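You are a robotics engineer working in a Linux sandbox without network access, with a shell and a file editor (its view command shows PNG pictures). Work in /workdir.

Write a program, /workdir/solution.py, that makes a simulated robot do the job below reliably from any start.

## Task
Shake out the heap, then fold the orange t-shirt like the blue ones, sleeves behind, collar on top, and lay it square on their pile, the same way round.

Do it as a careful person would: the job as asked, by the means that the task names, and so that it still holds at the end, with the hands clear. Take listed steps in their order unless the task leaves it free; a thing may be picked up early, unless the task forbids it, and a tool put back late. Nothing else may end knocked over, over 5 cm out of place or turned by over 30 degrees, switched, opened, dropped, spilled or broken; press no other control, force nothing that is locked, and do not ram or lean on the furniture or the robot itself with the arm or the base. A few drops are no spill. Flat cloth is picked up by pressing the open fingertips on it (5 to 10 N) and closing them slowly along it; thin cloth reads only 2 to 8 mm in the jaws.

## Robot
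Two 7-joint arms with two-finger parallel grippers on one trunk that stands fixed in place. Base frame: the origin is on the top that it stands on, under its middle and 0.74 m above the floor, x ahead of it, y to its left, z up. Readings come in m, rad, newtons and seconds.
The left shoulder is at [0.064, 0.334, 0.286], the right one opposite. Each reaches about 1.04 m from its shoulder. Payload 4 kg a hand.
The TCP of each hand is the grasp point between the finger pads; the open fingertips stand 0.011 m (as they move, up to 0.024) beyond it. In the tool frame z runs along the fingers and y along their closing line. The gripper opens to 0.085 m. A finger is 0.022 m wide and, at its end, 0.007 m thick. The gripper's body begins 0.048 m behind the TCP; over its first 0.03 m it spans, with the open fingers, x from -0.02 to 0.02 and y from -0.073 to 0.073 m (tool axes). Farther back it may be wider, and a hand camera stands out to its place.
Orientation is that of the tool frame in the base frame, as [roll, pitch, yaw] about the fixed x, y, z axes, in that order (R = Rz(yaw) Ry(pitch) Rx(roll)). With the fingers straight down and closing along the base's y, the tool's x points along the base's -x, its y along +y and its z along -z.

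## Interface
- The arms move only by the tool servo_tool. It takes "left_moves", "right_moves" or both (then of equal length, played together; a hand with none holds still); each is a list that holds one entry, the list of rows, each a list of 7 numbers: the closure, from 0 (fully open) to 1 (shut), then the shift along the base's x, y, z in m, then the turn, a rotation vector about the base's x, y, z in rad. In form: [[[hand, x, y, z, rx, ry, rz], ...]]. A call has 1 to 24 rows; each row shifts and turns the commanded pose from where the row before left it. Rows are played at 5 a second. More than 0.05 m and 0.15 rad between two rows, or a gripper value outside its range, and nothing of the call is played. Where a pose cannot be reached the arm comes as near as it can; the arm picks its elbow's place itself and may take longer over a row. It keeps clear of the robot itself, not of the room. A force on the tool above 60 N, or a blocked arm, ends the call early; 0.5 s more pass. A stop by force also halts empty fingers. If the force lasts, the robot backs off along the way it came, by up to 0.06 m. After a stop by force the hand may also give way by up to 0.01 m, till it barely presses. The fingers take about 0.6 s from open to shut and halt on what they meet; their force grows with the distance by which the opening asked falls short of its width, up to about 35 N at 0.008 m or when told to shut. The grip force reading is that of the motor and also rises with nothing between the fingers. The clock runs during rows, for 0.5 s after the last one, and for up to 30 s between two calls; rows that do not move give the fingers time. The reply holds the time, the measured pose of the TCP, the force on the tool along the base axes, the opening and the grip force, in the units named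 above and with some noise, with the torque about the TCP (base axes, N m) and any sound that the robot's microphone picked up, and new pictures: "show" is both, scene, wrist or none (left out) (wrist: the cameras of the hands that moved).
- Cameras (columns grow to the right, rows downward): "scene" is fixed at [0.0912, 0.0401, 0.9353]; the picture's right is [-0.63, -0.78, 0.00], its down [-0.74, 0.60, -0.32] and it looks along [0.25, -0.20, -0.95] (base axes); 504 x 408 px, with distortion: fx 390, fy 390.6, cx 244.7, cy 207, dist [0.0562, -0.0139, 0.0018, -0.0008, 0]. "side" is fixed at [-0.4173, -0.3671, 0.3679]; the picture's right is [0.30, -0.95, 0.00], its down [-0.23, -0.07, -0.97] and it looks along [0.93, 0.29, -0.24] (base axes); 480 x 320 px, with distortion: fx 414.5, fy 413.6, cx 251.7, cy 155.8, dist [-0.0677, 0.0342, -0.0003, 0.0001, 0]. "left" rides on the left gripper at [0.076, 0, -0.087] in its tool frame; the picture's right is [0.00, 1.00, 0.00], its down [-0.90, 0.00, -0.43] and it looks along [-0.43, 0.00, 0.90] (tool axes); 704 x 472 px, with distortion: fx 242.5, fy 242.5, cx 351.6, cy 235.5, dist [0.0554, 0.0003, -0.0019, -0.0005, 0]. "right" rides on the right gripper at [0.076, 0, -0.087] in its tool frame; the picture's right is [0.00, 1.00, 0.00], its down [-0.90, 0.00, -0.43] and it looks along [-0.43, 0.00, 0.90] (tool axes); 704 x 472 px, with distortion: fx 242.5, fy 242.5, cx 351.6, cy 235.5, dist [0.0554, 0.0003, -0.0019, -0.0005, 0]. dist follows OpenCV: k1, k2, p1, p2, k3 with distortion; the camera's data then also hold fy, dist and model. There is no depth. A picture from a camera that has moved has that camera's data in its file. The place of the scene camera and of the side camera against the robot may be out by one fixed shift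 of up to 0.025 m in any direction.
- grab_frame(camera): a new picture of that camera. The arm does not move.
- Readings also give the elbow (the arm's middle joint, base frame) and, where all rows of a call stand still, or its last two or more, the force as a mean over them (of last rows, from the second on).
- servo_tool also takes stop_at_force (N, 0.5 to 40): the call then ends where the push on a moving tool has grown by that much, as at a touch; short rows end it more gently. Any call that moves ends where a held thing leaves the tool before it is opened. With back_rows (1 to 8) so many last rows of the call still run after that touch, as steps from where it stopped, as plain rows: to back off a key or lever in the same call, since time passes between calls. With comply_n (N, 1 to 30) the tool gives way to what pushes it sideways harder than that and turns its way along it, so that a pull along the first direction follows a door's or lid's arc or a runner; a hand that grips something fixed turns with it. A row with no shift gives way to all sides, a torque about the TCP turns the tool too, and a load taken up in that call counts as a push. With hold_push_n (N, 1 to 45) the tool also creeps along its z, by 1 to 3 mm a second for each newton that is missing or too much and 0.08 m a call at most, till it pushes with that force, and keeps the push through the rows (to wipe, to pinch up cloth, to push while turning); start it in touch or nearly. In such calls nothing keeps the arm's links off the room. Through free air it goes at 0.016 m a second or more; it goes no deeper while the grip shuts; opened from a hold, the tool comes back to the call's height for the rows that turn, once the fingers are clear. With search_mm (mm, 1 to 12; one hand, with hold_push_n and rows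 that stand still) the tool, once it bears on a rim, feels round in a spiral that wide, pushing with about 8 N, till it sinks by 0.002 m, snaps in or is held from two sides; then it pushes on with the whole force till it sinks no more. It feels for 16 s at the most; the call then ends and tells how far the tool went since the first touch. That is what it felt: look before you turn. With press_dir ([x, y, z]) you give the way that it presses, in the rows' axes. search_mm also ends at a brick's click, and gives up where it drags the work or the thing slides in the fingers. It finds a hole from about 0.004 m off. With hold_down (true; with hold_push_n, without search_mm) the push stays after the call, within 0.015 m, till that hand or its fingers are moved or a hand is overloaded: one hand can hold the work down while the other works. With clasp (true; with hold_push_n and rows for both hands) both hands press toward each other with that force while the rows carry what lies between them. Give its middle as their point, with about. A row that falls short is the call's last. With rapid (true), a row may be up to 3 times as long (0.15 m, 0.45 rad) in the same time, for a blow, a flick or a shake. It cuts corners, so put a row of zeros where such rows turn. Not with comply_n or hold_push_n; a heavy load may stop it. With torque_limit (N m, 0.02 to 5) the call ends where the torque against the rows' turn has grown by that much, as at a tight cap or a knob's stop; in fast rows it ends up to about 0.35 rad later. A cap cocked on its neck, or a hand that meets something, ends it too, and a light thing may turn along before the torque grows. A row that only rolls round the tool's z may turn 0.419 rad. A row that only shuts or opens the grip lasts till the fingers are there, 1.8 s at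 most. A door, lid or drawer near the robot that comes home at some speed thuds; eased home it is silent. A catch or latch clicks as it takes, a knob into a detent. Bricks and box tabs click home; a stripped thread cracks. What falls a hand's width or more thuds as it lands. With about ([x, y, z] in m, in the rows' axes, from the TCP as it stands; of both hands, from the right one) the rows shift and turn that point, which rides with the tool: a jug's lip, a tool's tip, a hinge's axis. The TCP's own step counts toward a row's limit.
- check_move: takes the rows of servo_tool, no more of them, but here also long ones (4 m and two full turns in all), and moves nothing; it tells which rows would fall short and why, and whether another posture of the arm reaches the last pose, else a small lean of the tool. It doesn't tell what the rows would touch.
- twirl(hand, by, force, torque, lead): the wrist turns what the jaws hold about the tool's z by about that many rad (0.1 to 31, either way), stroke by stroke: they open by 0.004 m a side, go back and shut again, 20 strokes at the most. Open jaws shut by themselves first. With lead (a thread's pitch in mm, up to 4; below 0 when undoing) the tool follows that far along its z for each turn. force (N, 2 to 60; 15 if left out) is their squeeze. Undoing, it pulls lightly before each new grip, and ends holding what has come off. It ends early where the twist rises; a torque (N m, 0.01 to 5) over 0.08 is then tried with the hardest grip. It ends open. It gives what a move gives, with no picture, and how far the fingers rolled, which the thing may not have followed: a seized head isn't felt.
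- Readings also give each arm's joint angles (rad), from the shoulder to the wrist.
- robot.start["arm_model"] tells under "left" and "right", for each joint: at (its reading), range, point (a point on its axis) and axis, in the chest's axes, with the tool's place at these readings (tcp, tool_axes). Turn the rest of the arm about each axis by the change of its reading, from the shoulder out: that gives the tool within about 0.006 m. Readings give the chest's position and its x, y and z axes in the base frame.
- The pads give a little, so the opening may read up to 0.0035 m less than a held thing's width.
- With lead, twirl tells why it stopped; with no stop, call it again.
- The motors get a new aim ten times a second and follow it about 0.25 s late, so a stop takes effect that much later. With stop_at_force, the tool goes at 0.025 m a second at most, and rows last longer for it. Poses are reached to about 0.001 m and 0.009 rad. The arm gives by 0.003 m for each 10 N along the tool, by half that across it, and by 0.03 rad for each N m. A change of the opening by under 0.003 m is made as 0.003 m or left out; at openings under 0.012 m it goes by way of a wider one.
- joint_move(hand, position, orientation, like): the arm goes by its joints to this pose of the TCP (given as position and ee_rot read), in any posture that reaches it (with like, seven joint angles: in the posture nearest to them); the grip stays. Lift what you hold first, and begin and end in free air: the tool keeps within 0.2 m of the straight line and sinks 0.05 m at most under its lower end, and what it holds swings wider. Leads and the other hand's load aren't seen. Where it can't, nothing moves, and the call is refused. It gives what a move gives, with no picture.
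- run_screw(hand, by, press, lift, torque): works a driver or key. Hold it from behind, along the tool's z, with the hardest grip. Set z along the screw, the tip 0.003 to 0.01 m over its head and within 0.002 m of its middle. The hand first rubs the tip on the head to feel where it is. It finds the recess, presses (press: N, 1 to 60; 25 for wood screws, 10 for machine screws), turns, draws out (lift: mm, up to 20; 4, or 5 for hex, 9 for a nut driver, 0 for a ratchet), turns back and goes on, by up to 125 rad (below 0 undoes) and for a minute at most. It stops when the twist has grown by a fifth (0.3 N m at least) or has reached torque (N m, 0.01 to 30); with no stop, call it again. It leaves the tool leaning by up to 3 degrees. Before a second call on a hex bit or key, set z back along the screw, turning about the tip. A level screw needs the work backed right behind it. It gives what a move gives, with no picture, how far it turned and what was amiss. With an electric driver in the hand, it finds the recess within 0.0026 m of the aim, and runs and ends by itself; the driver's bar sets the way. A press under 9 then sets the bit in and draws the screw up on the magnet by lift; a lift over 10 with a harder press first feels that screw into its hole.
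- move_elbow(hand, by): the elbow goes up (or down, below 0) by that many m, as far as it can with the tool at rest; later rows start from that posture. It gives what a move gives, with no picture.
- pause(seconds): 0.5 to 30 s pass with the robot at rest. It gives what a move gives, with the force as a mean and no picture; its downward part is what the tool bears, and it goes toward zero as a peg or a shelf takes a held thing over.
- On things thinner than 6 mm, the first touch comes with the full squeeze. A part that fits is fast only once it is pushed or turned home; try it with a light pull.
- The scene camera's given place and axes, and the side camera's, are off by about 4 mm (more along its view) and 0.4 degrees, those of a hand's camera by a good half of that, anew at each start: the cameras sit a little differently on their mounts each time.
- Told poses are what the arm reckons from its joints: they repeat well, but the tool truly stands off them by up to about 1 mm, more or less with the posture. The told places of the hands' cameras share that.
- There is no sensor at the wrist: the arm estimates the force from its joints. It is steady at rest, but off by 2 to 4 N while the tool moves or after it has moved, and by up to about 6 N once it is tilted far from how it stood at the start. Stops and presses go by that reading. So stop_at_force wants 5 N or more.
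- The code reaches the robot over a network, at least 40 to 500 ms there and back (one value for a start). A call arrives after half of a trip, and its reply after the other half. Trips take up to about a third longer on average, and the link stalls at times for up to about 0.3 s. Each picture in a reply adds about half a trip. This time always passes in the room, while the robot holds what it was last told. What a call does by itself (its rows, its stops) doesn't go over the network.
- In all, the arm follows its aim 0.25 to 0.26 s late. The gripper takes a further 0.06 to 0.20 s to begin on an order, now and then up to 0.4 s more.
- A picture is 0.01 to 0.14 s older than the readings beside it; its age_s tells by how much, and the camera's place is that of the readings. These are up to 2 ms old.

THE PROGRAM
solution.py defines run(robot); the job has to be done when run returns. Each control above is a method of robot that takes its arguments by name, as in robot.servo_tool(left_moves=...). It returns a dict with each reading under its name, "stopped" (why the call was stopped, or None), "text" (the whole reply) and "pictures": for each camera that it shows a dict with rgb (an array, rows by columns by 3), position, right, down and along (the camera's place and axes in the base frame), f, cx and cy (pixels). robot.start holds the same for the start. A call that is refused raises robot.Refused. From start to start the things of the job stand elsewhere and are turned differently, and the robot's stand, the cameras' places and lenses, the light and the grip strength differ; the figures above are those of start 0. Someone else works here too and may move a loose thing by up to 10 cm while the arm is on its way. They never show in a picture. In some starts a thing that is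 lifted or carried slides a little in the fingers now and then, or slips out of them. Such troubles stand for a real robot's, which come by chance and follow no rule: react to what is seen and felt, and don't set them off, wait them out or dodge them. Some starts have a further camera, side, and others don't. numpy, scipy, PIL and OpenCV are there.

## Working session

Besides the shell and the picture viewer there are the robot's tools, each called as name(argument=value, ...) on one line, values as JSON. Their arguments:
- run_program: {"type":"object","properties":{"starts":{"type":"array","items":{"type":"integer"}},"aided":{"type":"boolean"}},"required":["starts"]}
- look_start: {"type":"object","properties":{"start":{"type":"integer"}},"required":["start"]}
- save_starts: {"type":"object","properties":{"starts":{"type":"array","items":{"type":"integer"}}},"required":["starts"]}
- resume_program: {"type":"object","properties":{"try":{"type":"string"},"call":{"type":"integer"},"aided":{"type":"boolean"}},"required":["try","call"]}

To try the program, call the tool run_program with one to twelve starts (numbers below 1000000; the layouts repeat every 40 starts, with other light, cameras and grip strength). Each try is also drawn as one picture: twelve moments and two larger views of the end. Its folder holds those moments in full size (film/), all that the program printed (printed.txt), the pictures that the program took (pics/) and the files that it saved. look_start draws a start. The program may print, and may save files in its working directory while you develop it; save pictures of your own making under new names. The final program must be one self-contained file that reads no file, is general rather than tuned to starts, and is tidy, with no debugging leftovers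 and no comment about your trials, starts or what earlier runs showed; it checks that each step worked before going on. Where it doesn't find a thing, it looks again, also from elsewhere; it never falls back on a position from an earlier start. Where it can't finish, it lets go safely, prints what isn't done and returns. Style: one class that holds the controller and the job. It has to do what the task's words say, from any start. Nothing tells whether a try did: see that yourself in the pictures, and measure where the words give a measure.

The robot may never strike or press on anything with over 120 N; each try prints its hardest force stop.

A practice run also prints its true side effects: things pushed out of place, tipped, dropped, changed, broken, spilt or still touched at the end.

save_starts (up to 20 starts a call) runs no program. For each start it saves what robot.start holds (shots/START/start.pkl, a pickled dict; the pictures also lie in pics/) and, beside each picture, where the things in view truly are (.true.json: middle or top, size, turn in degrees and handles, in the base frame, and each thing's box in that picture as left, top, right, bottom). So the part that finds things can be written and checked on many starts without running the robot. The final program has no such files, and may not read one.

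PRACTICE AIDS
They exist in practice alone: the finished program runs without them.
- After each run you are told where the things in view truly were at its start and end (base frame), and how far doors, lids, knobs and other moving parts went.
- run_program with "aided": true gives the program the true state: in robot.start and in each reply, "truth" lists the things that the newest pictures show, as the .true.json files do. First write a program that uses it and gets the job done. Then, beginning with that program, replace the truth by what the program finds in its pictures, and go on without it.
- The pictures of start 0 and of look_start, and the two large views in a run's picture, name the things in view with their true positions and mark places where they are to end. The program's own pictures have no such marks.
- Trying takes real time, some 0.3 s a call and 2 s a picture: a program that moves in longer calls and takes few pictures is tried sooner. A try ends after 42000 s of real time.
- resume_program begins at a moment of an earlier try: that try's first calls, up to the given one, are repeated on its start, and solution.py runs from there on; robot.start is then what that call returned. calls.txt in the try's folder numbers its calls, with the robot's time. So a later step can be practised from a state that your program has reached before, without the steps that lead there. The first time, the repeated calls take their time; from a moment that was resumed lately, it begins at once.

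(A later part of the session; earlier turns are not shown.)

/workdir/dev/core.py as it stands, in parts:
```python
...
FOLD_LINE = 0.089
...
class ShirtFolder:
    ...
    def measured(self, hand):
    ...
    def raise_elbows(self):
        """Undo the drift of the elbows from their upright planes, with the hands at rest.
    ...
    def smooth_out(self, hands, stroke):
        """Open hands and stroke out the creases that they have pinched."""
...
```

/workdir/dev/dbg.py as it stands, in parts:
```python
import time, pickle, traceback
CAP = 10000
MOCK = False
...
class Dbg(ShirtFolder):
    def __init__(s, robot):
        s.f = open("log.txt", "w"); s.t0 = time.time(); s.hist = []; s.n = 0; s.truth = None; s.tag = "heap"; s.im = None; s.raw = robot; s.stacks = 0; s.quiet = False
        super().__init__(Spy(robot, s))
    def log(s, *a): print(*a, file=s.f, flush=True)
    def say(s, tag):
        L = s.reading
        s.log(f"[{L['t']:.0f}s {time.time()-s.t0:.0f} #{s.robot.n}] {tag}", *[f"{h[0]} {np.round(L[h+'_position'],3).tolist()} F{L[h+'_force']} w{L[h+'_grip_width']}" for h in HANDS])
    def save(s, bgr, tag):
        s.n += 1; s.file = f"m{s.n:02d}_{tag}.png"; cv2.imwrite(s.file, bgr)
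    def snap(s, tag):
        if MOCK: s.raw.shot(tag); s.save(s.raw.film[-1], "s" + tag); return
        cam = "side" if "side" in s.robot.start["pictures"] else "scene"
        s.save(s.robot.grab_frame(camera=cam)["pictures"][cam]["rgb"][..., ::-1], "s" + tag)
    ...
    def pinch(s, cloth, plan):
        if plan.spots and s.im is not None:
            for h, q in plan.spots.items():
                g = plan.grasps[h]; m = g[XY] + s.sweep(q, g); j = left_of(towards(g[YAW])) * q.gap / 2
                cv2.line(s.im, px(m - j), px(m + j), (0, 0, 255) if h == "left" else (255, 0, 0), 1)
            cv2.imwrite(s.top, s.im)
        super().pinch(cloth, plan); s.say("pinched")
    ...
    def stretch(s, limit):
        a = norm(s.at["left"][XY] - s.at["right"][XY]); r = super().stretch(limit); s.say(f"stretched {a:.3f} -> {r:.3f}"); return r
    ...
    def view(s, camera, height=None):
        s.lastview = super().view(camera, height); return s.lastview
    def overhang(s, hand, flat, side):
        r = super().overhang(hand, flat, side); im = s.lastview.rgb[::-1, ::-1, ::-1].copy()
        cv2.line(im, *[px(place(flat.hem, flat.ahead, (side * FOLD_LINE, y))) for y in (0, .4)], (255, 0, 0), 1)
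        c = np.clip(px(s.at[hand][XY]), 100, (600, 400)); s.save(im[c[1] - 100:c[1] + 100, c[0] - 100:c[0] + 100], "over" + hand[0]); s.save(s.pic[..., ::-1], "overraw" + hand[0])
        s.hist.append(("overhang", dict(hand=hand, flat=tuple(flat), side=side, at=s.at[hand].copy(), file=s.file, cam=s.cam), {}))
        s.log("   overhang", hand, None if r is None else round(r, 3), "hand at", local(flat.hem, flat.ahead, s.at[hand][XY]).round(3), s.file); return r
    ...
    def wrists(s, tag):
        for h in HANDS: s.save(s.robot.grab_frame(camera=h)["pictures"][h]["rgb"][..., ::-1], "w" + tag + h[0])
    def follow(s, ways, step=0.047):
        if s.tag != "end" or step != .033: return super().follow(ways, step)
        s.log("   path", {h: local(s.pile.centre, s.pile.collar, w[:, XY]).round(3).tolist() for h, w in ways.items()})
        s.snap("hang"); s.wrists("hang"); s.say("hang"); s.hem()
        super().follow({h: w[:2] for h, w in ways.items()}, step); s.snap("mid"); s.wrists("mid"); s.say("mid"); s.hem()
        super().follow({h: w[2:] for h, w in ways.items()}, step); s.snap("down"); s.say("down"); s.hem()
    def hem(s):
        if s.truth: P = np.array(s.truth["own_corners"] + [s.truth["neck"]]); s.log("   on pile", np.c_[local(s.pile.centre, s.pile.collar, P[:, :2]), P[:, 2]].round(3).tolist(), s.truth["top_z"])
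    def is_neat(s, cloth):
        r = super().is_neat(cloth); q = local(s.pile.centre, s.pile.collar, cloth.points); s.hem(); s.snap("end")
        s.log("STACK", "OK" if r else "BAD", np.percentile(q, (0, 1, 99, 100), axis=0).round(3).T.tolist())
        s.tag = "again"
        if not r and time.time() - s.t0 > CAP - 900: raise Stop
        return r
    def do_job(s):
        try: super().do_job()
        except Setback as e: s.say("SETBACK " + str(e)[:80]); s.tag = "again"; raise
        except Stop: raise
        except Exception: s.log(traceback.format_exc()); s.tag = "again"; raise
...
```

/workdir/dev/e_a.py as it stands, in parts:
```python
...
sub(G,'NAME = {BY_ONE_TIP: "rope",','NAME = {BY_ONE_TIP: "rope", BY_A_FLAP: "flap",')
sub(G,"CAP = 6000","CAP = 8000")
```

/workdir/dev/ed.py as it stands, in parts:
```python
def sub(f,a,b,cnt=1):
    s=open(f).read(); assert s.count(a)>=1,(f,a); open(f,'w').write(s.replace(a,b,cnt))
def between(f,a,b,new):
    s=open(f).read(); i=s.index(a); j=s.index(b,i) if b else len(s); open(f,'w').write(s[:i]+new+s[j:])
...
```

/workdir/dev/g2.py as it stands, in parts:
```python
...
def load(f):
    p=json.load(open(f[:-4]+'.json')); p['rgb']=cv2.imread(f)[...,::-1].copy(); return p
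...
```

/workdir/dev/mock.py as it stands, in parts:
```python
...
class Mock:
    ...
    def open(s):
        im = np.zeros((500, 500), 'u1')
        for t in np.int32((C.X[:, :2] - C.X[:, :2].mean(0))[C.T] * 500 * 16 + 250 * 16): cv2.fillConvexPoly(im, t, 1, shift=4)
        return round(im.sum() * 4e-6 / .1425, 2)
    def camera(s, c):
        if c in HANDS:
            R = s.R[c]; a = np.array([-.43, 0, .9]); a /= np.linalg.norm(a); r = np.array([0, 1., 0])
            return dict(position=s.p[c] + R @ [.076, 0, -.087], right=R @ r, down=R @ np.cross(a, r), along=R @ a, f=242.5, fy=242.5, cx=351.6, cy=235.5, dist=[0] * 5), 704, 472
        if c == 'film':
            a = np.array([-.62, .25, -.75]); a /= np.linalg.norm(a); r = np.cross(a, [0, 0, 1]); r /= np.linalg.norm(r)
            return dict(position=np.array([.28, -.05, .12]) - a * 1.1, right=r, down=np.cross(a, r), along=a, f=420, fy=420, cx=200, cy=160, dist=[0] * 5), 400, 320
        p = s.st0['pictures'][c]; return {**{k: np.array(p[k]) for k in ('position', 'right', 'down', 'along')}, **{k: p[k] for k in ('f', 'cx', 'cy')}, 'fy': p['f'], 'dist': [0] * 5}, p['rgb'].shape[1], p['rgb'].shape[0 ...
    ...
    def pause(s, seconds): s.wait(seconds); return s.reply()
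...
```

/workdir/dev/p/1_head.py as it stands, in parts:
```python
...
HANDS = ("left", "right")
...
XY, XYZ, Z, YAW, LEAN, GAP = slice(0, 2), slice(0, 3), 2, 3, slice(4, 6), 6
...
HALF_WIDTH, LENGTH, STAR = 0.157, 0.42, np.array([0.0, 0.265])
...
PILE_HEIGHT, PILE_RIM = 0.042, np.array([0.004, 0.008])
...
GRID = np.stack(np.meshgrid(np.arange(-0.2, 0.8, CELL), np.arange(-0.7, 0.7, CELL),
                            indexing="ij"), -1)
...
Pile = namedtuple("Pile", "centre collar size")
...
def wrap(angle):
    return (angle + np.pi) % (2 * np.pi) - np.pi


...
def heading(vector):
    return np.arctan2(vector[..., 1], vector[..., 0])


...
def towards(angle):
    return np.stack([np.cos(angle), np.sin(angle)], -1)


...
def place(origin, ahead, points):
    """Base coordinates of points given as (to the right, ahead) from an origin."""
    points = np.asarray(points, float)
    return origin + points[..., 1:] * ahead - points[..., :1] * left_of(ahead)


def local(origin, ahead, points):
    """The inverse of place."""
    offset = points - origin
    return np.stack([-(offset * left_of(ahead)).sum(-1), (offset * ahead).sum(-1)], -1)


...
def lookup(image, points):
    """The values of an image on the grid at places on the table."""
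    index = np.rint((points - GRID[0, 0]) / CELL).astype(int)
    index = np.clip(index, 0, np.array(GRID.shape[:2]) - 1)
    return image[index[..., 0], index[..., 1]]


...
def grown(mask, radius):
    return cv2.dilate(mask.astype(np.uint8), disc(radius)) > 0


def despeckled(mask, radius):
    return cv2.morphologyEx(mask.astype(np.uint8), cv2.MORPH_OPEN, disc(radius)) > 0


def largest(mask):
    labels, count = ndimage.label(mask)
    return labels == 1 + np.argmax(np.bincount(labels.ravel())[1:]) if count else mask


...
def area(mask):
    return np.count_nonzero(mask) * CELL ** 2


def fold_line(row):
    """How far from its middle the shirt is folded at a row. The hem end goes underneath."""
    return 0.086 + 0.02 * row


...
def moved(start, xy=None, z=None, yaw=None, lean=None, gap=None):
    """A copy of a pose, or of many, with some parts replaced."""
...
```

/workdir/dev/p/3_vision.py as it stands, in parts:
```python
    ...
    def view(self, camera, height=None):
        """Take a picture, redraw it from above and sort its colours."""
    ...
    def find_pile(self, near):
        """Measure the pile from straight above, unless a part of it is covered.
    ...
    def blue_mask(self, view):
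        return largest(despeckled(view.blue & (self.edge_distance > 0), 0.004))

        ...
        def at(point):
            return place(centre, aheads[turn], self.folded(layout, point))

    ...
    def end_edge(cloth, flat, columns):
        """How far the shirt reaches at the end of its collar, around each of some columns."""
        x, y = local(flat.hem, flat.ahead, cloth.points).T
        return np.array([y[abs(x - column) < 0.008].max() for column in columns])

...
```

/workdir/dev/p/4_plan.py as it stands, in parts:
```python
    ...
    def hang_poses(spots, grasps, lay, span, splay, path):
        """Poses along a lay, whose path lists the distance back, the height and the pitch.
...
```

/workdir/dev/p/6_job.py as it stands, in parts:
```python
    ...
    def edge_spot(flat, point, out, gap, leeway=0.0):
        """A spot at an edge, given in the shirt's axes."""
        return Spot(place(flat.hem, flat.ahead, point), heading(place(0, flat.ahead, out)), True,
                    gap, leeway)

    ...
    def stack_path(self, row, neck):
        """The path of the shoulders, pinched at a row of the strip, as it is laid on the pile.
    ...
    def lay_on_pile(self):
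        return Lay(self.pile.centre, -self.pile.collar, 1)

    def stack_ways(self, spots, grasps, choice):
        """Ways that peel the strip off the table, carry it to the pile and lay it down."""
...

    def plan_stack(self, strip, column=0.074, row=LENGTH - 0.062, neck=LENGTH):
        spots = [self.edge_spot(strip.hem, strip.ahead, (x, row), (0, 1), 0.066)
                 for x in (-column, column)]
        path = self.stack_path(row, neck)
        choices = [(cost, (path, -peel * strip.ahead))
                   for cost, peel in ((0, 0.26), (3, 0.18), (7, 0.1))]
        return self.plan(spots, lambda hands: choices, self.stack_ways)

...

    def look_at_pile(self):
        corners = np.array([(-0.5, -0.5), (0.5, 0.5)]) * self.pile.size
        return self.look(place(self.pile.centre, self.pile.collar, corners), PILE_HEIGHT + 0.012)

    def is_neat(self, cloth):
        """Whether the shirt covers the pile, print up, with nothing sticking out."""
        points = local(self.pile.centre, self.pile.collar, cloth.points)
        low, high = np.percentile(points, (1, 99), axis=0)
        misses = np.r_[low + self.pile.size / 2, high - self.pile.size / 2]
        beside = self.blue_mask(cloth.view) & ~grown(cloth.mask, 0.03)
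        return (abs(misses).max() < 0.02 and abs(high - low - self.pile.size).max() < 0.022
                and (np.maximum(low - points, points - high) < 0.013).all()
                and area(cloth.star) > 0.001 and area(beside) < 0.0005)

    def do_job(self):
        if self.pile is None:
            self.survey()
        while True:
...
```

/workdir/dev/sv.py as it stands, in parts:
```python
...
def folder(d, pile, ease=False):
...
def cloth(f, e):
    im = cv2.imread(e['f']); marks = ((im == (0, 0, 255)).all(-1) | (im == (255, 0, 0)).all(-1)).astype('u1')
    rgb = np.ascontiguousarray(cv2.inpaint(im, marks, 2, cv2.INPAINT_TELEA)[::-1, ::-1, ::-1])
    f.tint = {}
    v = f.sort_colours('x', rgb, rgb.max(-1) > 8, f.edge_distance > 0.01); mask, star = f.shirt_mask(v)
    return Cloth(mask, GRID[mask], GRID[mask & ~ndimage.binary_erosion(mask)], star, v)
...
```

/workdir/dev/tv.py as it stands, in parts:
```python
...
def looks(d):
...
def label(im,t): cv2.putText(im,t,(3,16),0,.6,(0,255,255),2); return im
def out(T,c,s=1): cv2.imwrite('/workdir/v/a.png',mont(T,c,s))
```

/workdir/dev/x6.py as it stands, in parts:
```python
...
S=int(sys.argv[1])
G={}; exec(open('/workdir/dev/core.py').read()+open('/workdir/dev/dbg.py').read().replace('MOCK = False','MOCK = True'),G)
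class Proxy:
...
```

```bash
cd /workdir/dev; cat > r6.py <<'EOF'
"""mid-lay wrist pictures redrawn over the pile"""
from sv import *
from scipy.spatial.transform import Rotation as Ro
def mids(run):
    for d in sorted(glob.glob(f'/workdir/runs/{run}_start*')):
        hist=pickle.load(open(d+'/hist.pkl','rb')); log=open(d+'/log.txt').read(); L=looks(d)
        # mount from overhang entries
        mount={}; last=None
        for k,kw,r in hist:
            if 'left_position' in r: last=r
            if k=='overhang':
                h=kw['hand']; R_=Ro.from_euler('xyz',last[h+'_ee_rot']); c=kw['cam']
                mount[h]=(dict(c),R_.inv().apply(np.array(c['position'])-last[h+'_position']),[R_.inv().apply(c[a]) for a in ('right','down','along')])
        fs=sorted(glob.glob(d+'/m*_wmidl.png')); ms=list(re.finditer(r'#(\d+)\] mid .*\n(.*)',log))
        calls=[x for x in hist if x[0] not in ('overhang','fit_fold')]
        for f,m in zip(fs,ms):
            n=int(m[1]); rd=[r for k,kw,r in calls[:n] if 'left_position' in r][-1]
            P=re.findall(r'pile \[ ?(\S+) +(\S+) *\] (\S+) \[(\S+) +(\S+) *\]',log[:m.start()])[-1]; v=[float(x) for x in P]
            pile=Pile(np.array(v[:2]),towards(np.radians(v[2])),np.array(v[3:]))
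            no=int(re.search(r'/m(\d+)',f)[1]); pics={}
            for h,ff in zip(HANDS,(f,f'{d}/m{no+1:02d}_wmidr.png')):
                c,p,ax=mount[h]; R_=Ro.from_euler('xyz',rd[h+'_ee_rot']); c=dict(c); c['position']=rd[h+'_position']+R_.apply(p)
                for a,v_ in zip(('right','down','along'),ax): c[a]=R_.apply(v_)
                c['rgb']=np.ascontiguousarray(cv2.imread(ff)[...,::-1]); pics[h]=c
            res=re.search(r'STACK.*',log[m.start():])
            yield d,pile,rd,pics,m[2],res and res[0]
def setup(d,pile,rd,pics):
    f=folder(d,pile); f.reading=rd; f.at={h:f.measured(h) for h in HANDS}; f.tint={}
    f.robot.grab_frame=lambda camera: {'pictures':{camera:pics[camera]}}
    return f
if __name__=='__main__':
    T=[]
    for d,pile,rd,pics,on,res in mids(sys.argv[1]):
        f=setup(d,pile,rd,pics); row=[]
        for h in HANDS:
            v=f.view(h,PILE_HEIGHT+.008); K=900
            u,w=np.meshgrid(np.arange(-.16,.16,1/K),np.arange(.16,-.14,-1/K)); pts=place(pile.centre,pile.collar,np.dstack([u,w]))
            im=lookup(v.rgb,pts)[...,::-1].copy(); im[~lookup(v.seen,pts)]//=2
            a,b=pile.size/2; cv2.rectangle(im,(int((.16-a)*K),int((.16-b)*K)),(int((.16+a)*K),int((.16+b)*K)),(255,255,255),1)
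            row.append(label(im,d[-4:]+h[0]))
        T.append(np.hstack(row)); print(d[-4:],on,res,[np.degrees(wrap(f.at[h][YAW]-heading(pile.collar))).round() for h in HANDS])
    out(T,3)
EOF
python3 r6.py 014
```

```text
4001    on pile [[-0.077, 0.075, 0.043], [0.029, 0.064, 0.062], [0.028, -0.082, 0.166], [-0.032, -0.098, 0.134], [-0.001, -0.168, 0.26]] 0.287 STACK OK [[-0.117, -0.108, 0.099, 0.105], [-0.117, -0.113, 0.097, 0.107]] [np.float64(-84.0), np.float64(58.0)]
4002    on pile [[-0.009, 0.052, 0.054], [0.068, 0.059, 0.053], [0.049, -0.097, 0.207], [-0.091, -0.155, 0.132], [-0.002, -0.18, 0.243]] 0.278 STACK OK [[-0.096, -0.092, 0.112, 0.122], [-0.121, -0.117, 0.095, 0.107]] [np.float64(-90.0), np.float64(99.0)]
4006    on pile [[-0.006, 0.088, 0.05], [0.057, 0.088, 0.065], [-0.02, -0.098, 0.212], [-0.011, -0.094, 0.182], [0.034, -0.146, 0.253]] 0.277 STACK BAD [[-0.106, -0.101, 0.097, 0.108], [-0.113, -0.107, 0.096, 0.104]] [np.float64(66.0), np.float64(96.0)]
4008    on pile [[-0.099, 0.063, 0.024], [0.034, 0.077, 0.057], [0.009, -0.084, 0.162], [-0.111, -0.083, 0.124], [0.014, -0.151, 0.256]] 0.277 STACK BAD [[-0.143, -0.128, 0.116, 0.13], [-0.102, -0.087, 0.16, 0.175]] [np.float64(-90.0), np.float64(98.0)]
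4009    on pile [[-0.009, 0.063, 0.057], [0.018, 0.066, 0.054], [0.088, -0.101, 0.161], [-0.094, -0.11, 0.189], [-0.012, -0.149, 0.252]] 0.269 STACK OK [[-0.103, -0.095, 0.093, 0.097], [-0.111, -0.108, 0.102, 0.114]] [np.float64(-90.0), np.float64(-75.0)]
4012    on pile [[-0.038, 0.083, 0.062], [0.059, 0.081, 0.061], [0.072, -0.1, 0.155], [-0.029, -0.086, 0.175], [0.017, -0.152, 0.269]] 0.284 STACK BAD [[-0.088, -0.081, 0.109, 0.114], [-0.11, -0.106, 0.107, 0.12]] [np.float64(-83.0), np.float64(83.0)]
4014    on pile [[-0.062, 0.081, 0.043], [0.037, 0.063, 0.06], [0.049, -0.098, 0.148], [-0.083, -0.164, 0.092], [-0.007, -0.143, 0.262]] 0.284 STACK OK [[-0.117, -0.111, 0.088, 0.093], [-0.114, -0.108, 0.107, 0.117]] [np.float64(-96.0), np.float64(-66.0)]
4018    on pile [[-0.049, 0.057, 0.059], [0.133, 0.057, 0.002], [-0.005, -0.129, 0.155], [-0.088, -0.097, 0.164], [0.013, -0.159, 0.262]] 0.279 STACK BAD [[-0.095, -0.091, 0.135, 0.145], [-0.119, -0.115, 0.102, 0.115]] [np.float64(-84.0), np.float64(-113.0)]
4023    on pile [[-0.095, 0.107, 0.029], [0.038, 0.074, 0.055], [-0.027, -0.099, 0.208], [-0.104, -0.149, 0.172], [-0.006, -0.146, 0.245]] 0.268 STACK BAD [[-0.116, -0.105, 0.099, 0.103], [-0.11, -0.105, 0.115, 0.129]] [np.float64(-96.0), np.float64(-67.0)]
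4023    on pile [[0.016, 0.059, 0.063], [0.115, 0.059, 0.031], [0.041, -0.087, 0.133], [-0.084, -0.116, 0.166], [0.018, -0.166, 0.263]] 0.281 STACK BAD [[-0.084, -0.077, 0.12, 0.131], [-0.124, -0.121, 0.086, 0.095]] [np.float64(-84.0), np.float64(58.0)]
4024    on pile [[0.005, 0.065, 0.054], [0.061, 0.075, 0.06], [0.061, -0.099, 0.191], [-0.081, -0.119, 0.18], [-0.007, -0.175, 0.256]] 0.273 STACK OK [[-0.084, -0.081, 0.101, 0.106], [-0.111, -0.107, 0.105, 0.114]] [np.float64(-90.0), np.float64(90.0)]
4031    on pile [[-0.004, 0.062, 0.059], [0.16, 0.037, 0.004], [-0.002, -0.11, 0.15], [-0.006, -0.101, 0.176], [0.018, -0.156, 0.266]] 0.279 STACK BAD [[-0.08, -0.073, 0.121, 0.126], [-0.123, -0.119, 0.096, 0.112]] [np.float64(-90.0), np.float64(81.0)]
```

View /workdir/v/a.png

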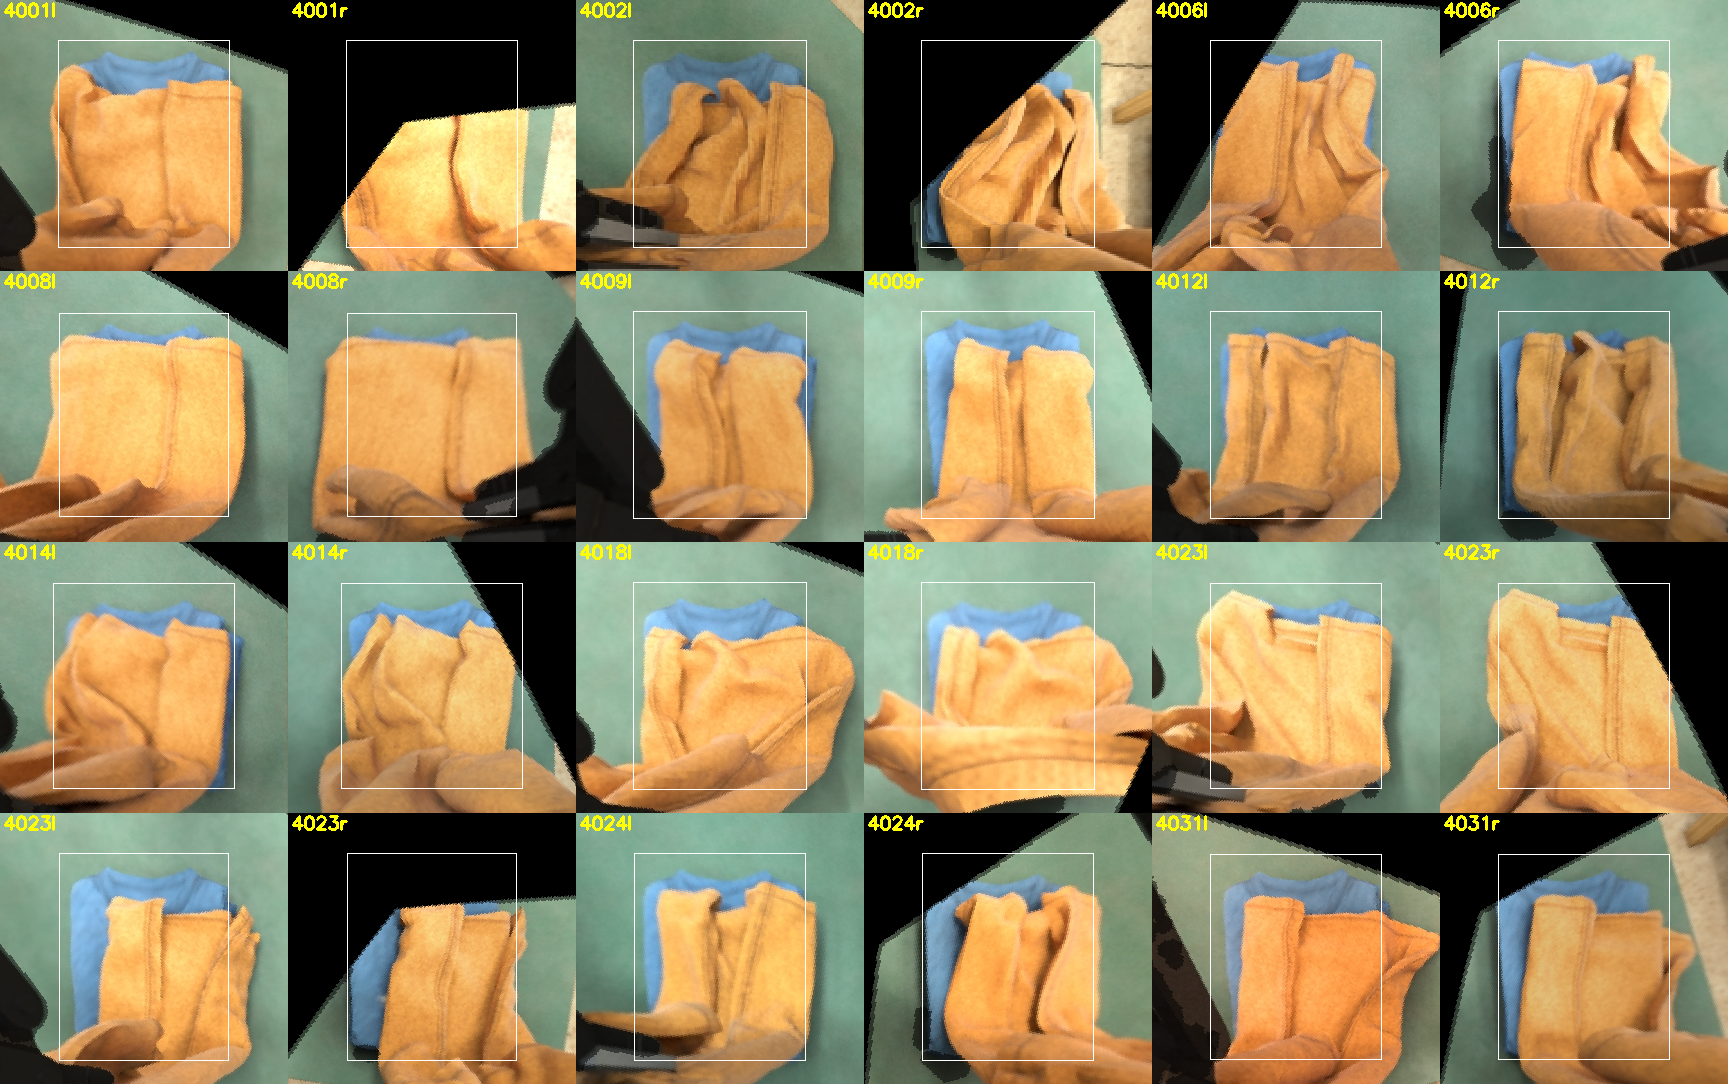

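```bash
cd /workdir/dev; cat > r7.py <<'EOF'
from r6 import *
for d,pile,rd,pics,on,res in mids('014'):
    f=setup(d,pile,rd,pics)
    views=[f.view(h,PILE_HEIGHT+.008) for h in HANDS]; o=[]
    for name,m in (('and',np.all([v.orange|~v.seen for v in views],0)&np.any([v.orange for v in views],0)),('or',np.any([v.orange for v in views],0))):
        x,y=local(pile.centre,pile.collar,GRID[largest(despeckled(m&(f.edge_distance>0),.004))]).T
        for y0 in (-.03,0.0):
            xx=x[(y>y0)&(y<.13)]; o.append(f"{name}{y0} {np.percentile(xx,(.5,99.5)).round(3)}")
    print(d[-4:],*o,res[6:50],sep=' | ')
EOF
python3 r7.py
```

```text
4001 | and-0.03 [-0.101  0.105] | and0.0 [-0.102  0.106] | or-0.03 [-0.101  0.108] | or0.0 [-0.102  0.107] | OK [[-0.117, -0.108, 0.099, 0.105], [-0.117,
4002 | and-0.03 [-0.62  -0.185] | and0.0 [-0.62  -0.242] | or-0.03 [-0.62   0.152] | or0.0 [-0.618  0.155] | OK [[-0.096, -0.092, 0.112, 0.122], [-0.121,
4006 | and-0.03 [-0.079  0.091] | and0.0 [-0.078  0.085] | or-0.03 [-0.088  0.13 ] | or0.0 [-0.08   0.089] | BAD [[-0.106, -0.101, 0.097, 0.108], [-0.113
4008 | and-0.03 [-0.745 -0.32 ] | and0.0 [-0.746 -0.325] | or-0.03 [-0.742  0.11 ] | or0.0 [-0.742  0.109] | BAD [[-0.143, -0.128, 0.116, 0.13], [-0.102,
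4009 | and-0.03 [-0.064  0.091] | and0.0 [-0.063  0.089] | or-0.03 [-0.068  0.093] | or0.0 [-0.069  0.092] | OK [[-0.103, -0.095, 0.093, 0.097], [-0.111,
4012 | and-0.03 [-0.074  0.102] | and0.0 [-0.073  0.102] | or-0.03 [-0.075  0.11 ] | or0.0 [-0.075  0.109] | BAD [[-0.088, -0.081, 0.109, 0.114], [-0.11,
4014 | and-0.03 [-0.098  0.093] | and0.0 [-0.096  0.094] | or-0.03 [-0.11   0.093] | or0.0 [-0.105  0.094] | OK [[-0.117, -0.111, 0.088, 0.093], [-0.114,
4018 | and-0.03 [-0.557  0.134] | and0.0 [-0.558  0.131] | or-0.03 [-0.557  0.146] | or0.0 [-0.558  0.143] | BAD [[-0.095, -0.091, 0.135, 0.145], [-0.119
4023 | and-0.03 [-0.791 -0.386] | and0.0 [-0.792 -0.432] | or-0.03 [-0.787  0.102] | or0.0 [-0.789  0.102] | BAD [[-0.116, -0.105, 0.099, 0.103], [-0.11,
4023 | and-0.03 [-0.044  0.101] | and0.0 [-0.036  0.102] | or-0.03 [-0.045  0.124] | or0.0 [-0.04   0.125] | BAD [[-0.084, -0.077, 0.12, 0.131], [-0.124,
4024 | and-0.03 [-0.058  0.1  ] | and0.0 [-0.055  0.101] | or-0.03 [-0.235  0.107] | or0.0 [-0.067  0.107] | OK [[-0.084, -0.081, 0.101, 0.106], [-0.111,
4031 | and-0.03 [-0.059  0.117] | and0.0 [-0.059  0.118] | or-0.03 [-0.161  0.12 ] | or0.0 [-0.162  0.119] | BAD [[-0.08, -0.073, 0.121, 0.126], [-0.123,
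```

```bash
cd /workdir/dev; cat > r7.py <<'EOF'
from r6 import *
for d,pile,rd,pics,on,res in mids('014'):
    f=setup(d,pile,rd,pics)
    views=[f.view(h,PILE_HEIGHT+.008) for h in HANDS]; o=[]
    X,Y=np.moveaxis(local(pile.centre,pile.collar,GRID),-1,0)
    for name,m in (('and',np.all([v.orange|~v.seen for v in views],0)&np.any([v.orange for v in views],0)),('or',np.any([v.orange for v in views],0))):
        for y0 in (-.02,0.015):
            z=(abs(X)<.16)&(Y>y0)&(Y<.14)
            xx=X[largest(despeckled(m&z,.004))]; o.append(f"{name}{y0} {np.percentile(xx,(.5,99.5)).round(3)}")
    print(d[-4:],*o,res[6:44],sep=' | ')
EOF
python3 r7.py
```

```text
4001 | and-0.02 [-0.102  0.105] | and0.015 [-0.102  0.106] | or-0.02 [-0.102  0.107] | or0.015 [-0.102  0.107] | OK [[-0.117, -0.108, 0.099, 0.105], [-
4002 | and-0.02 [-0.084  0.094] | and0.015 [-0.056  0.093] | or-0.02 [-0.082  0.156] | or0.015 [-0.054  0.157] | OK [[-0.096, -0.092, 0.112, 0.122], [-
4006 | and-0.02 [-0.078  0.085] | and0.015 [-0.076  0.085] | or-0.02 [-0.086  0.101] | or0.015 [-0.077  0.089] | BAD [[-0.106, -0.101, 0.097, 0.108], [
4008 | and-0.02 [-0.105  0.103] | and0.015 [-0.105  0.099] | or-0.02 [-0.119  0.111] | or0.015 [-0.117  0.11 ] | BAD [[-0.143, -0.128, 0.116, 0.13], [-
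4009 | and-0.02 [-0.064  0.09 ] | and0.015 [-0.061  0.09 ] | or-0.02 [-0.068  0.092] | or0.015 [-0.069  0.092] | OK [[-0.103, -0.095, 0.093, 0.097], [-
4012 | and-0.02 [-0.073  0.102] | and0.015 [-0.073  0.101] | or-0.02 [-0.075  0.109] | or0.015 [-0.074  0.109] | BAD [[-0.088, -0.081, 0.109, 0.114], [
4014 | and-0.02 [-0.098  0.093] | and0.015 [-0.088  0.094] | or-0.02 [-0.109  0.094] | or0.015 [-0.098  0.094] | OK [[-0.117, -0.111, 0.088, 0.093], [-
4018 | and-0.02 [-0.078  0.135] | and0.015 [-0.075  0.128] | or-0.02 [-0.082  0.146] | or0.015 [-0.081  0.143] | BAD [[-0.095, -0.091, 0.135, 0.145], [
4023 | and-0.02 [-0.107  0.106] | and0.015 [-0.107  0.106] | or-0.02 [-0.109  0.106] | or0.015 [-0.109  0.106] | BAD [[-0.116, -0.105, 0.099, 0.103], [
4023 | and-0.02 [-0.041  0.101] | and0.015 [-0.035  0.101] | or-0.02 [-0.044  0.124] | or0.015 [-0.039  0.126] | BAD [[-0.084, -0.077, 0.12, 0.131], [-
4024 | and-0.02 [-0.056  0.1  ] | and0.015 [-0.055  0.1  ] | or-0.02 [-0.067  0.107] | or0.015 [-0.068  0.107] | OK [[-0.084, -0.081, 0.101, 0.106], [-
4031 | and-0.02 [-0.059  0.117] | and0.015 [-0.058  0.11 ] | or-0.02 [-0.062  0.155] | or0.015 [-0.058  0.155] | BAD [[-0.08, -0.073, 0.121, 0.126], [-
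```

```bash
cd /workdir/dev; cat > r8.py <<'EOF'
from sv import *
for run in sys.argv[1:]:
  for d in sorted(glob.glob(f'/workdir/runs/{run}_start*')):
    try: L=looks(d)
    except Exception as x: continue
    for e in L:
        if e['tag']=='end' and 'STACK' in e['txt']:
            f=folder(d,e['pile']); c=cloth(f,e); q=local(f.pile.centre,f.pile.collar,c.points)
            s=local(f.pile.centre,f.pile.collar,GRID[c.star]).mean(0) if c.star.any() else np.zeros(2)
            print(run,d[-4:],re.search(r'STACK (\w+)',e['txt'])[1],f.is_neat(c),'star',re.search(r'star (\S+)',e['txt'])[1] if e['truth'] else '',round(area(c.star),4),s.round(3),np.percentile(q,(0,1,99,100),axis=0).round(3).T.tolist(),f.pile.size, e['truth'] and e['truth']['top_z'], round(area(c.mask),4))
EOF
python3 r8.py 013 014
```

```text
013 3006 BAD False star 0.0023 0.0023 [-0.017 -0.045] [[-0.112, -0.103, 0.101, 0.107], [-0.126, -0.118, 0.11, 0.125]] [0.187 0.237] 0.111 0.042
013 3008 BAD False star 0.004 0.004 [-0.008 -0.047] [[-0.101, -0.098, 0.094, 0.107], [-0.112, -0.108, 0.107, 0.119]] [0.191 0.231] 0.101 0.0393
013 3011 BAD False star 0.004 0.0033 [ 0.006 -0.063] [[-0.127, -0.121, 0.094, 0.098], [-0.114, -0.109, 0.092, 0.101]] [0.188 0.228] 0.092 0.0424
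013 3016 OK False star 0.0046 0.0046 [-0.013 -0.052] [[-0.561, -0.501, 0.077, 0.083], [-0.154, -0.138, 0.097, 0.109]] [0.192 0.232] 0.082 0.0455
013 3018 BAD False star 0.0041 0.004 [-0.005 -0.035] [[-0.122, -0.113, 0.104, 0.112], [-0.12, -0.112, 0.117, 0.129]] [0.192 0.231] 0.114 0.0471
014 4001 OK True star 0.0044 0.0044 [ 0.013 -0.056] [[-0.117, -0.108, 0.099, 0.105], [-0.118, -0.113, 0.097, 0.107]] [0.191 0.229] 0.091 0.0421
014 4002 OK True star 0.0043 0.0037 [ 0.03  -0.074] [[-0.098, -0.092, 0.114, 0.124], [-0.123, -0.119, 0.097, 0.109]] [0.192 0.23 ] 0.088 0.0433
014 4006 BAD False star 0.0036 0.0036 [-0.016 -0.056] [[-0.106, -0.101, 0.097, 0.109], [-0.113, -0.107, 0.096, 0.104]] [0.191 0.231] 0.088 0.0389
014 4008 BAD False star 0.0044 0.0037 [ 0.048 -0.001] [[-0.146, -0.13, 0.118, 0.132], [-0.103, -0.088, 0.162, 0.178]] [0.187 0.226] 0.077 0.0502
014 4009 OK True star 0.0043 0.0043 [ 0.009 -0.063] [[-0.103, -0.095, 0.094, 0.099], [-0.112, -0.108, 0.102, 0.114]] [0.192 0.231] 0.079 0.0385
014 4012 BAD False star 0.0033 0.0033 [ 0.032 -0.042] [[-0.088, -0.081, 0.109, 0.114], [-0.11, -0.106, 0.106, 0.12]] [0.19 0.23] 0.08 0.0408
014 4014 OK True star 0.0036 0.0036 [-0.004 -0.047] [[-0.117, -0.111, 0.088, 0.093], [-0.114, -0.108, 0.107, 0.117]] [0.201 0.227] 0.091 0.041
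014 4018 BAD False star 0.0046 0.0042 [ 0.022 -0.049] [[-0.096, -0.092, 0.136, 0.146], [-0.12, -0.115, 0.103, 0.117]] [0.192 0.229] 0.085 0.048
014 4023 BAD False star 0.0044 0.0043 [ 0.008 -0.043] [[-0.117, -0.106, 0.099, 0.103], [-0.11, -0.104, 0.116, 0.129]] [0.19  0.228] 0.08 0.0448
014 4023 BAD False star 0.0043 0.0038 [ 0.023 -0.062] [[-0.085, -0.078, 0.121, 0.132], [-0.125, -0.121, 0.087, 0.097]] [0.187 0.229] 0.081 0.0396
014 4024 OK True star 0.0041 0.0032 [-0.003 -0.052] [[-0.086, -0.083, 0.103, 0.108], [-0.112, -0.109, 0.107, 0.116]] [0.19  0.231] 0.088 0.0408
014 4031 BAD False star 0.0042 0.0041 [ 0.019 -0.059] [[-0.08, -0.073, 0.121, 0.127], [-0.125, -0.121, 0.096, 0.111]] [0.19  0.227] 0.082 0.0414
```

```bash
cd /workdir/dev; cat > e015b.py <<'EOF'
from ed import *
between(J,"    def plan_stack(self","    def look_at_pile",'''    def plan_stack(self, strip, column=0.074, row=LENGTH - 0.068, neck=LENGTH):
        spots = [self.edge_spot(strip, (side * column, row), (side * 0.1, 1), 0.072)
                 for side in (-1, 1)]
        path = self.stack_path(row, neck)
        choices = [(cost, (path, -peel * strip.ahead))
                   for cost, peel in ((0, 0.26), (3, 0.18), (7, 0.1))]
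        return self.plan(spots, lambda hands: choices, self.stack_ways)

    def double_over(self, ways):
        """Lay the hanging strip out to the far edge of the pile, and back over itself.

        A hem end that lands over a side of the pile is lifted and landed farther in.
        """
        def go(stations, shifts):
            aside = place(0, self.pile.collar, np.outer(shifts, (1, 0)))
            self.follow({hand: moved(way[stations], way[stations, XY] + aside)
                         for hand, way in ways.items()}, step=0.033)

        half, shift = self.pile.size[0] / 2, 0.0
        for retries in (2, 1, 0):
            go([1, 2], (shift, 0.6 * shift))
            left, right = self.landed()
            if not retries or max(-left, right) < half + 0.004:
                break
            before, shift = shift, np.clip(shift - (left + right) / 2, -0.03, 0.03)
            go([1, 0, 0], (before, before, shift))
            self.reading = self.robot.pause(seconds=1.0)
        cover = np.clip((min(left, -half) + max(right, half)) / 2, -0.008, 0.008)
        go([3, 4, 5, 6], (0.4 * shift, cover, cover, cover))

    def stack(self, cloth, strip):
        """Hang the strip from its shoulders and fold it in half as it is laid on the pile."""
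        x, y = local(strip.hem, strip.ahead, cloth.points).T
        column = np.clip(abs(np.percentile(x[y > y.max() - 0.09], (1, 99))).mean() - 0.022,
                         0.066, 0.078)
        row = self.end_edge(cloth, strip, (-column, column)).mean() - 0.058
        self.find_pile(self.pile.centre)
        plan = self.plan_stack(strip, column, row, y.max())
        self.pinch(cloth, plan)
        ways, path = self.stack_ways(plan.spots, self.at, plan.choice), plan.choice[0]
        self.follow({hand: way[:1 - len(path)] for hand, way in ways.items()}, step=0.04)
        self.raise_elbows()
        self.reading = self.robot.pause(seconds=1.0)
        span = self.stretch(2 * column + 0.004)
        self.double_over(self.hang_poses(plan.spots, plan.grasps, self.lay_on_pile(), span, None, path))
        self.smooth_out(HANDS, 0.065 * self.pile.collar)

''')
between(J,"    def is_neat","    def do_job",'''    def is_neat(self, cloth):
        """Whether the shirt covers the pile, print up and centred, with nothing sticking out."""
        points, star = (local(self.pile.centre, self.pile.collar, GRID[mask])
                        for mask in (cloth.mask, cloth.star))
        low, high = np.percentile(points, (1, 99), axis=0)
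        misses = np.r_[low + self.pile.size / 2, high - self.pile.size / 2]
        beside = self.blue_mask(cloth.view) & ~grown(cloth.mask, 0.03)
        return (abs(misses).max() < 0.021 and abs(high - low - self.pile.size).max() < 0.023
                and (np.maximum(low - points, points - high) < 0.014).all()
                and area(beside) < 0.0005 and area(cloth.star) > 0.003
                and abs(star.mean(0) - (low + high) / 2)[0] < 0.022)

''')
s=open(V).read().rstrip('\n')+'''

    def landed(self):
        """How far the hem end reaches to the left and right of the middle of the pile."""
        views = [self.view(hand, PILE_HEIGHT + 0.008) for hand in HANDS]
        x, y = np.moveaxis(local(self.pile.centre, self.pile.collar, GRID), -1, 0)
        shirt = (np.any([view.orange for view in views], 0) & (abs(x) < 0.16) & (abs(y - 0.075) < 0.06)
                 & np.all([view.orange | ~view.seen for view in views], 0))
        shirt = largest(despeckled(shirt, 0.004))
        return np.percentile(x[shirt], (0.5, 99.5)) if shirt.any() else np.zeros(2)

'''
open(V,'w').write(s)
g='/workdir/dev/dbg.py'
sub(g,"(side * FOLD_LINE, y)","(side * (fold_line(y) - .004), y)")
between(g,"    def follow(s, ways","    def hem(s)",'''    def double_over(s, ways):
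        s.log("   path", {h: local(s.pile.centre, s.pile.collar, w[:, XY]).round(3).tolist() for h, w in ways.items()})
        s.snap("hang"); s.wrists("hang"); s.say("hang"); s.hem()
        super().double_over(ways); s.snap("down"); s.say("down"); s.hem()
    def landed(s):
        s.keep = "mid"; r = super().landed(); s.keep = None; s.say("mid"); s.hem(); s.log("   landed", r.round(3)); return r
''')
sub(g,'''        s.lastview = super().view(camera, height); return s.lastview''','''        s.lastview = super().view(camera, height)
        if s.keep: s.save(s.pic[..., ::-1], "w" + s.keep + camera[0])
        return s.lastview''')
sub(g,"s.quiet = False\n        super().__init__","s.quiet = False; s.keep = None\n        super().__init__")
sub(g,"CAP = 10000","CAP = 8000")
EOF
python3 e015b.py; tail -c 300 p/3_vision.py | cat -A | tail -4; head -3 p/4_plan.py; cat build.py; python3 build.py dbg; (timeout 500 python3 x6.py 3 > /tmp/x3.txt 2>&1 &) ; timeout 500 python3 x6.py 10; sleep 20; cat /tmp/x3.txt; cut -c1-220 ../runs/mock_start10/log.txt | tail -50
```

```text
                 & np.all([view.orange | ~view.seen for view in views], 0))$
        shirt = largest(despeckled(shirt, 0.004))$
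        return np.percentile(x[shirt], (0.5, 99.5)) if shirt.any() else np.zeros(2)$
$
    # Planning

    def footing(self, points):
import glob,sys
src=''.join(open(f).read() for f in sorted(glob.glob('/workdir/dev/p/[0-9]_*.py')))
open('/workdir/dev/core.py','w').write(src)
if len(sys.argv)>1:
    open('/workdir/solution.py','w').write(src+(open('/workdir/dev/'+sys.argv[1]+'.py').read() if sys.argv[1]!='final' else ''))
[55s 12 #20] looked heap l [0.36, 0.5, 0.33] F[-0.4, 1.7, -0.3] w0.085 r [0.402, -0.02, 0.463] F[1.3, 0.8, 0.7] w0.085
   truth {'own_corners': [[0.052, -0.163, 0.002], [0.172, 0.127, 0.002], [0.511, 0.071, 0.002], [0.332, -0.363, 0.002]], 'neck': [0.48, -0.17, 0.002], 'lies_open': 0.98, 'top_z': 0.002} area 0.139 star 0.0
   flat [ 0.113 -0.018] -22.6 1.0 -0.234 0.232
   is flat True
is flat True
   plan 0.3 (0.0s) [[0.082, -0.148], [0.321, -0.32]] {'l': [0.08, -0.15, 0.02, -0.39, 0.0, -0.0], 'r': [0.32, -0.32, 0.02, -0.39, 0.0, -0.0]} 
   plan 0.3 (0.1s) [[0.182, 0.095], [0.475, 0.049]] {'l': [0.18, 0.1, 0.02, -0.39, 0.0, -0.0], 'r': [0.48, 0.05, 0.02, 2.75, -0.0, 0.0]} 
   plan 1.5 (0.1s) [[0.466, -0.085], [0.409, -0.222]] {'l': [0.47, -0.08, 0.03, 1.28, 0.03, 0.11], 'r': [0.41, -0.22, 0.03, 1.08, -0.06, -0.11]} 
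[np.float64(0.28269466720956576), np.float64(0.3366333699466663), np.float64(1.5323832728671325)]
   plan 0.3 (0.0s) [[0.082, -0.148], [0.321, -0.32]] {'l': [0.08, -0.15, 0.02, -0.39, 0.0, -0.0], 'r': [0.32, -0.32, 0.02, -0.39, 0.0, -0.0]} 
    joint_move left [ 1.3  0.5 -0.3  1.7  0.2  1.  -1.3] -> [ 1.5  0.4  0.   1.7 -0.   1.  -1.1] 7.0
    joint_move right [ 0.2  0.   0.4  2.2 -0.   0.9 -0.1] -> [-0.2  0.1  0.   2.2 -0.   0.9 -0.2] 7.0
[81s 14 #29] pinched l [0.082, -0.147, 0.024] F[0.2, 0.1, 5.3] w0.005 r [0.32, -0.32, 0.024] F[0.0, 0.2, 4.5] w0.005
   overhang left -0.013 hand at [0.03  0.021] m03_overrawl.png
   overhang right -0.007 hand at [-0.025  0.308] m05_overrawr.png
   overhang left -0.003 hand at [0.05  0.021] m07_overrawl.png
   overhang right -0.001 hand at [-0.011  0.308] m09_overrawr.png
    joint_move left [-0.2  0.1  0.3  1.7 -0.   1.4  0.6] -> [-0.5  0.1  0.   1.7 -0.   1.4  0.5] 7.0
[107s 17 #40] looked side l [0.36, 0.5, 0.33] F[0.5, 1.0, 0.9] w0.085 r [0.305, -0.103, 0.463] F[-0.3, 0.7, -0.8] w0.085
   truth {'own_corners': [[0.094, -0.057, 0.006], [0.171, 0.124, 0.002], [0.511, 0.07, 0.002], [0.434, -0.102, 0.006]], 'neck': [0.478, -0.171, 0.002], 'lies_open': 0.74, 'top_z': 0.023} area 0.107 star 0.0
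   fold edge 1 [0.098 0.098 0.096 0.095 0.094 0.093 0.092 0.092] other [0.155 0.156 0.156 0.157 0.156 0.198 0.217 0.232] pile 0.092
   plan 0.3 (0.1s) [[0.181, 0.092], [0.472, 0.046]] {'l': [0.18, 0.09, 0.02, -0.35, 0.0, -0.0], 'r': [0.47, 0.05, 0.02, 2.79, -0.0, 0.0]} 
   plan 1.5 (0.1s) [[0.465, -0.079], [0.414, -0.218]] {'l': [0.46, -0.08, 0.02, 1.32, 0.0, 0.0], 'r': [0.41, -0.22, 0.02, -2.02, -0.0, -0.0]} 
   plan 0.3 (0.1s) [[0.181, 0.092], [0.472, 0.046]] {'l': [0.18, 0.09, 0.02, -0.35, 0.0, -0.0], 'r': [0.47, 0.05, 0.02, 2.79, -0.0, 0.0]} 
    joint_move left [ 0.2 -0.1 -0.7  2.3 -0.   0.9 -0.5] -> [ 0.9 -0.1  0.   2.3  0.   0.9 -0.6] 7.0
    joint_move right [ 0.5  0.7 -0.4  1.3  0.3  1.2  1.9] -> [ 0.7  0.6 -0.   1.3 -0.   1.2  2.1] 7.0
[132s 18 #49] pinched l [0.18, 0.093, 0.024] F[0.5, 0.1, 4.4] w0.005 r [0.472, 0.046, 0.024] F[1.1, 0.3, 6.3] w0.005
   overhang left -0.01 hand at [-0.025  0.026] m12_overrawl.png
   overhang right -0.011 hand at [0.02  0.315] m14_overrawr.png
   overhang left -0.001 hand at [-0.044  0.026] m16_overrawl.png
   overhang right -0.003 hand at [0.    0.315] m18_overrawr.png
    joint_move left [ 0.1  0.1  0.7  1.7 -0.1  1.4  0.6] -> [-0.5  0.1  0.   1.7 -0.   1.4  0.5] 7.0
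[158s 22 #60] looked side l [0.36, 0.5, 0.33] F[0.1, 0.6, -0.3] w0.085 r [0.305, -0.104, 0.463] F[-0.3, 0.7, 1.9] w0.085
   truth {'own_corners': [[0.054, -0.164, 0.002], [0.12, -0.012, 0.006], [0.41, -0.188, 0.006], [0.328, -0.363, 0.002]], 'neck': [0.477, -0.171, 0.002], 'lies_open': 0.72, 'top_z': 0.024} area 0.103 star 0.0
   plan 0.5 (0.0s) [[0.083, -0.148], [0.317, -0.322]] {'l': [0.08, -0.15, 0.02, -0.35, 0.0, -0.0], 'r': [0.32, -0.32, 0.03, -0.35, 0.11, -0.04]} 
    joint_move left [ 1.2  0.5 -0.5  1.7  0.3  1.  -1.4] -> [ 1.5  0.4  0.   1.7 -0.   1.  -1.2] 7.0
    joint_move right [ 0.3  0.1  0.6  2.2 -0.1  1.   0. ] -> [-0.2  0.1 -0.   2.1 -0.   1.  -0.1] 7.0
[185s 23 #69] pinched l [0.083, -0.148, 0.024] F[-1.3, 0.6, 5.7] w0.005 r [0.32, -0.322, 0.025] F[-0.3, 1.1, 6.8] w0.005
   overhang left -0.011 hand at [0.039 0.018] m21_overrawl.png
   overhang right -0.005 hand at [-0.032  0.297] m23_overrawr.png
   overhang left -0.001 hand at [0.059 0.018] m25_overrawl.png
   overhang right -0.002 hand at [-0.022  0.297] m27_overrawr.png
    joint_move left [-0.2  0.1  0.4  1.7 -0.   1.4  0.6] -> [-0.5  0.1  0.   1.7 -0.   1.4  0.5] 7.0
[211s 27 #80] looked side l [0.36, 0.5, 0.33] F[-0.5, -0.6, 0.8] w0.085 r [0.305, -0.103, 0.463] F[1.5, -0.7, -0.5] w0.085
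   truth {'own_corners': [[0.08, -0.07, 0.005], [0.173, 0.125, 0.002], [0.509, 0.066, 0.002], [0.426, -0.071, 0.006]], 'neck': [0.475, -0.174, 0.002], 'lies_open': 0.72, 'top_z': 0.031} area 0.104 star 0.0
   strip [ 0.12  -0.005] -14.2 0.0 [-0.164 -0.029] [0.144 0.414] [np.float64(0.259), np.float64(0.252), np.float64(0.242), np.float64(0.288), np.float64(0.306)]
[211s 27 #80] SETBACK the sides are not folded in evenly l [0.36, 0.5, 0.33] F[-0.5, -0.6, 0.8] w0.085 r [0.305, -0.103, 0.463] F[1.5, -0.7, -0.5] w0.085
[213s 27 #81] end l [0.36, 0.5, 0.38] F[0.3, -0.5, -1.3] w0.05 r [0.305, -0.103, 0.513] F[-0.1, -1.2, 0.3] w0.05

mingap 0.019173212180452256 t 212.6999999999922 real 27.12358570098877
```

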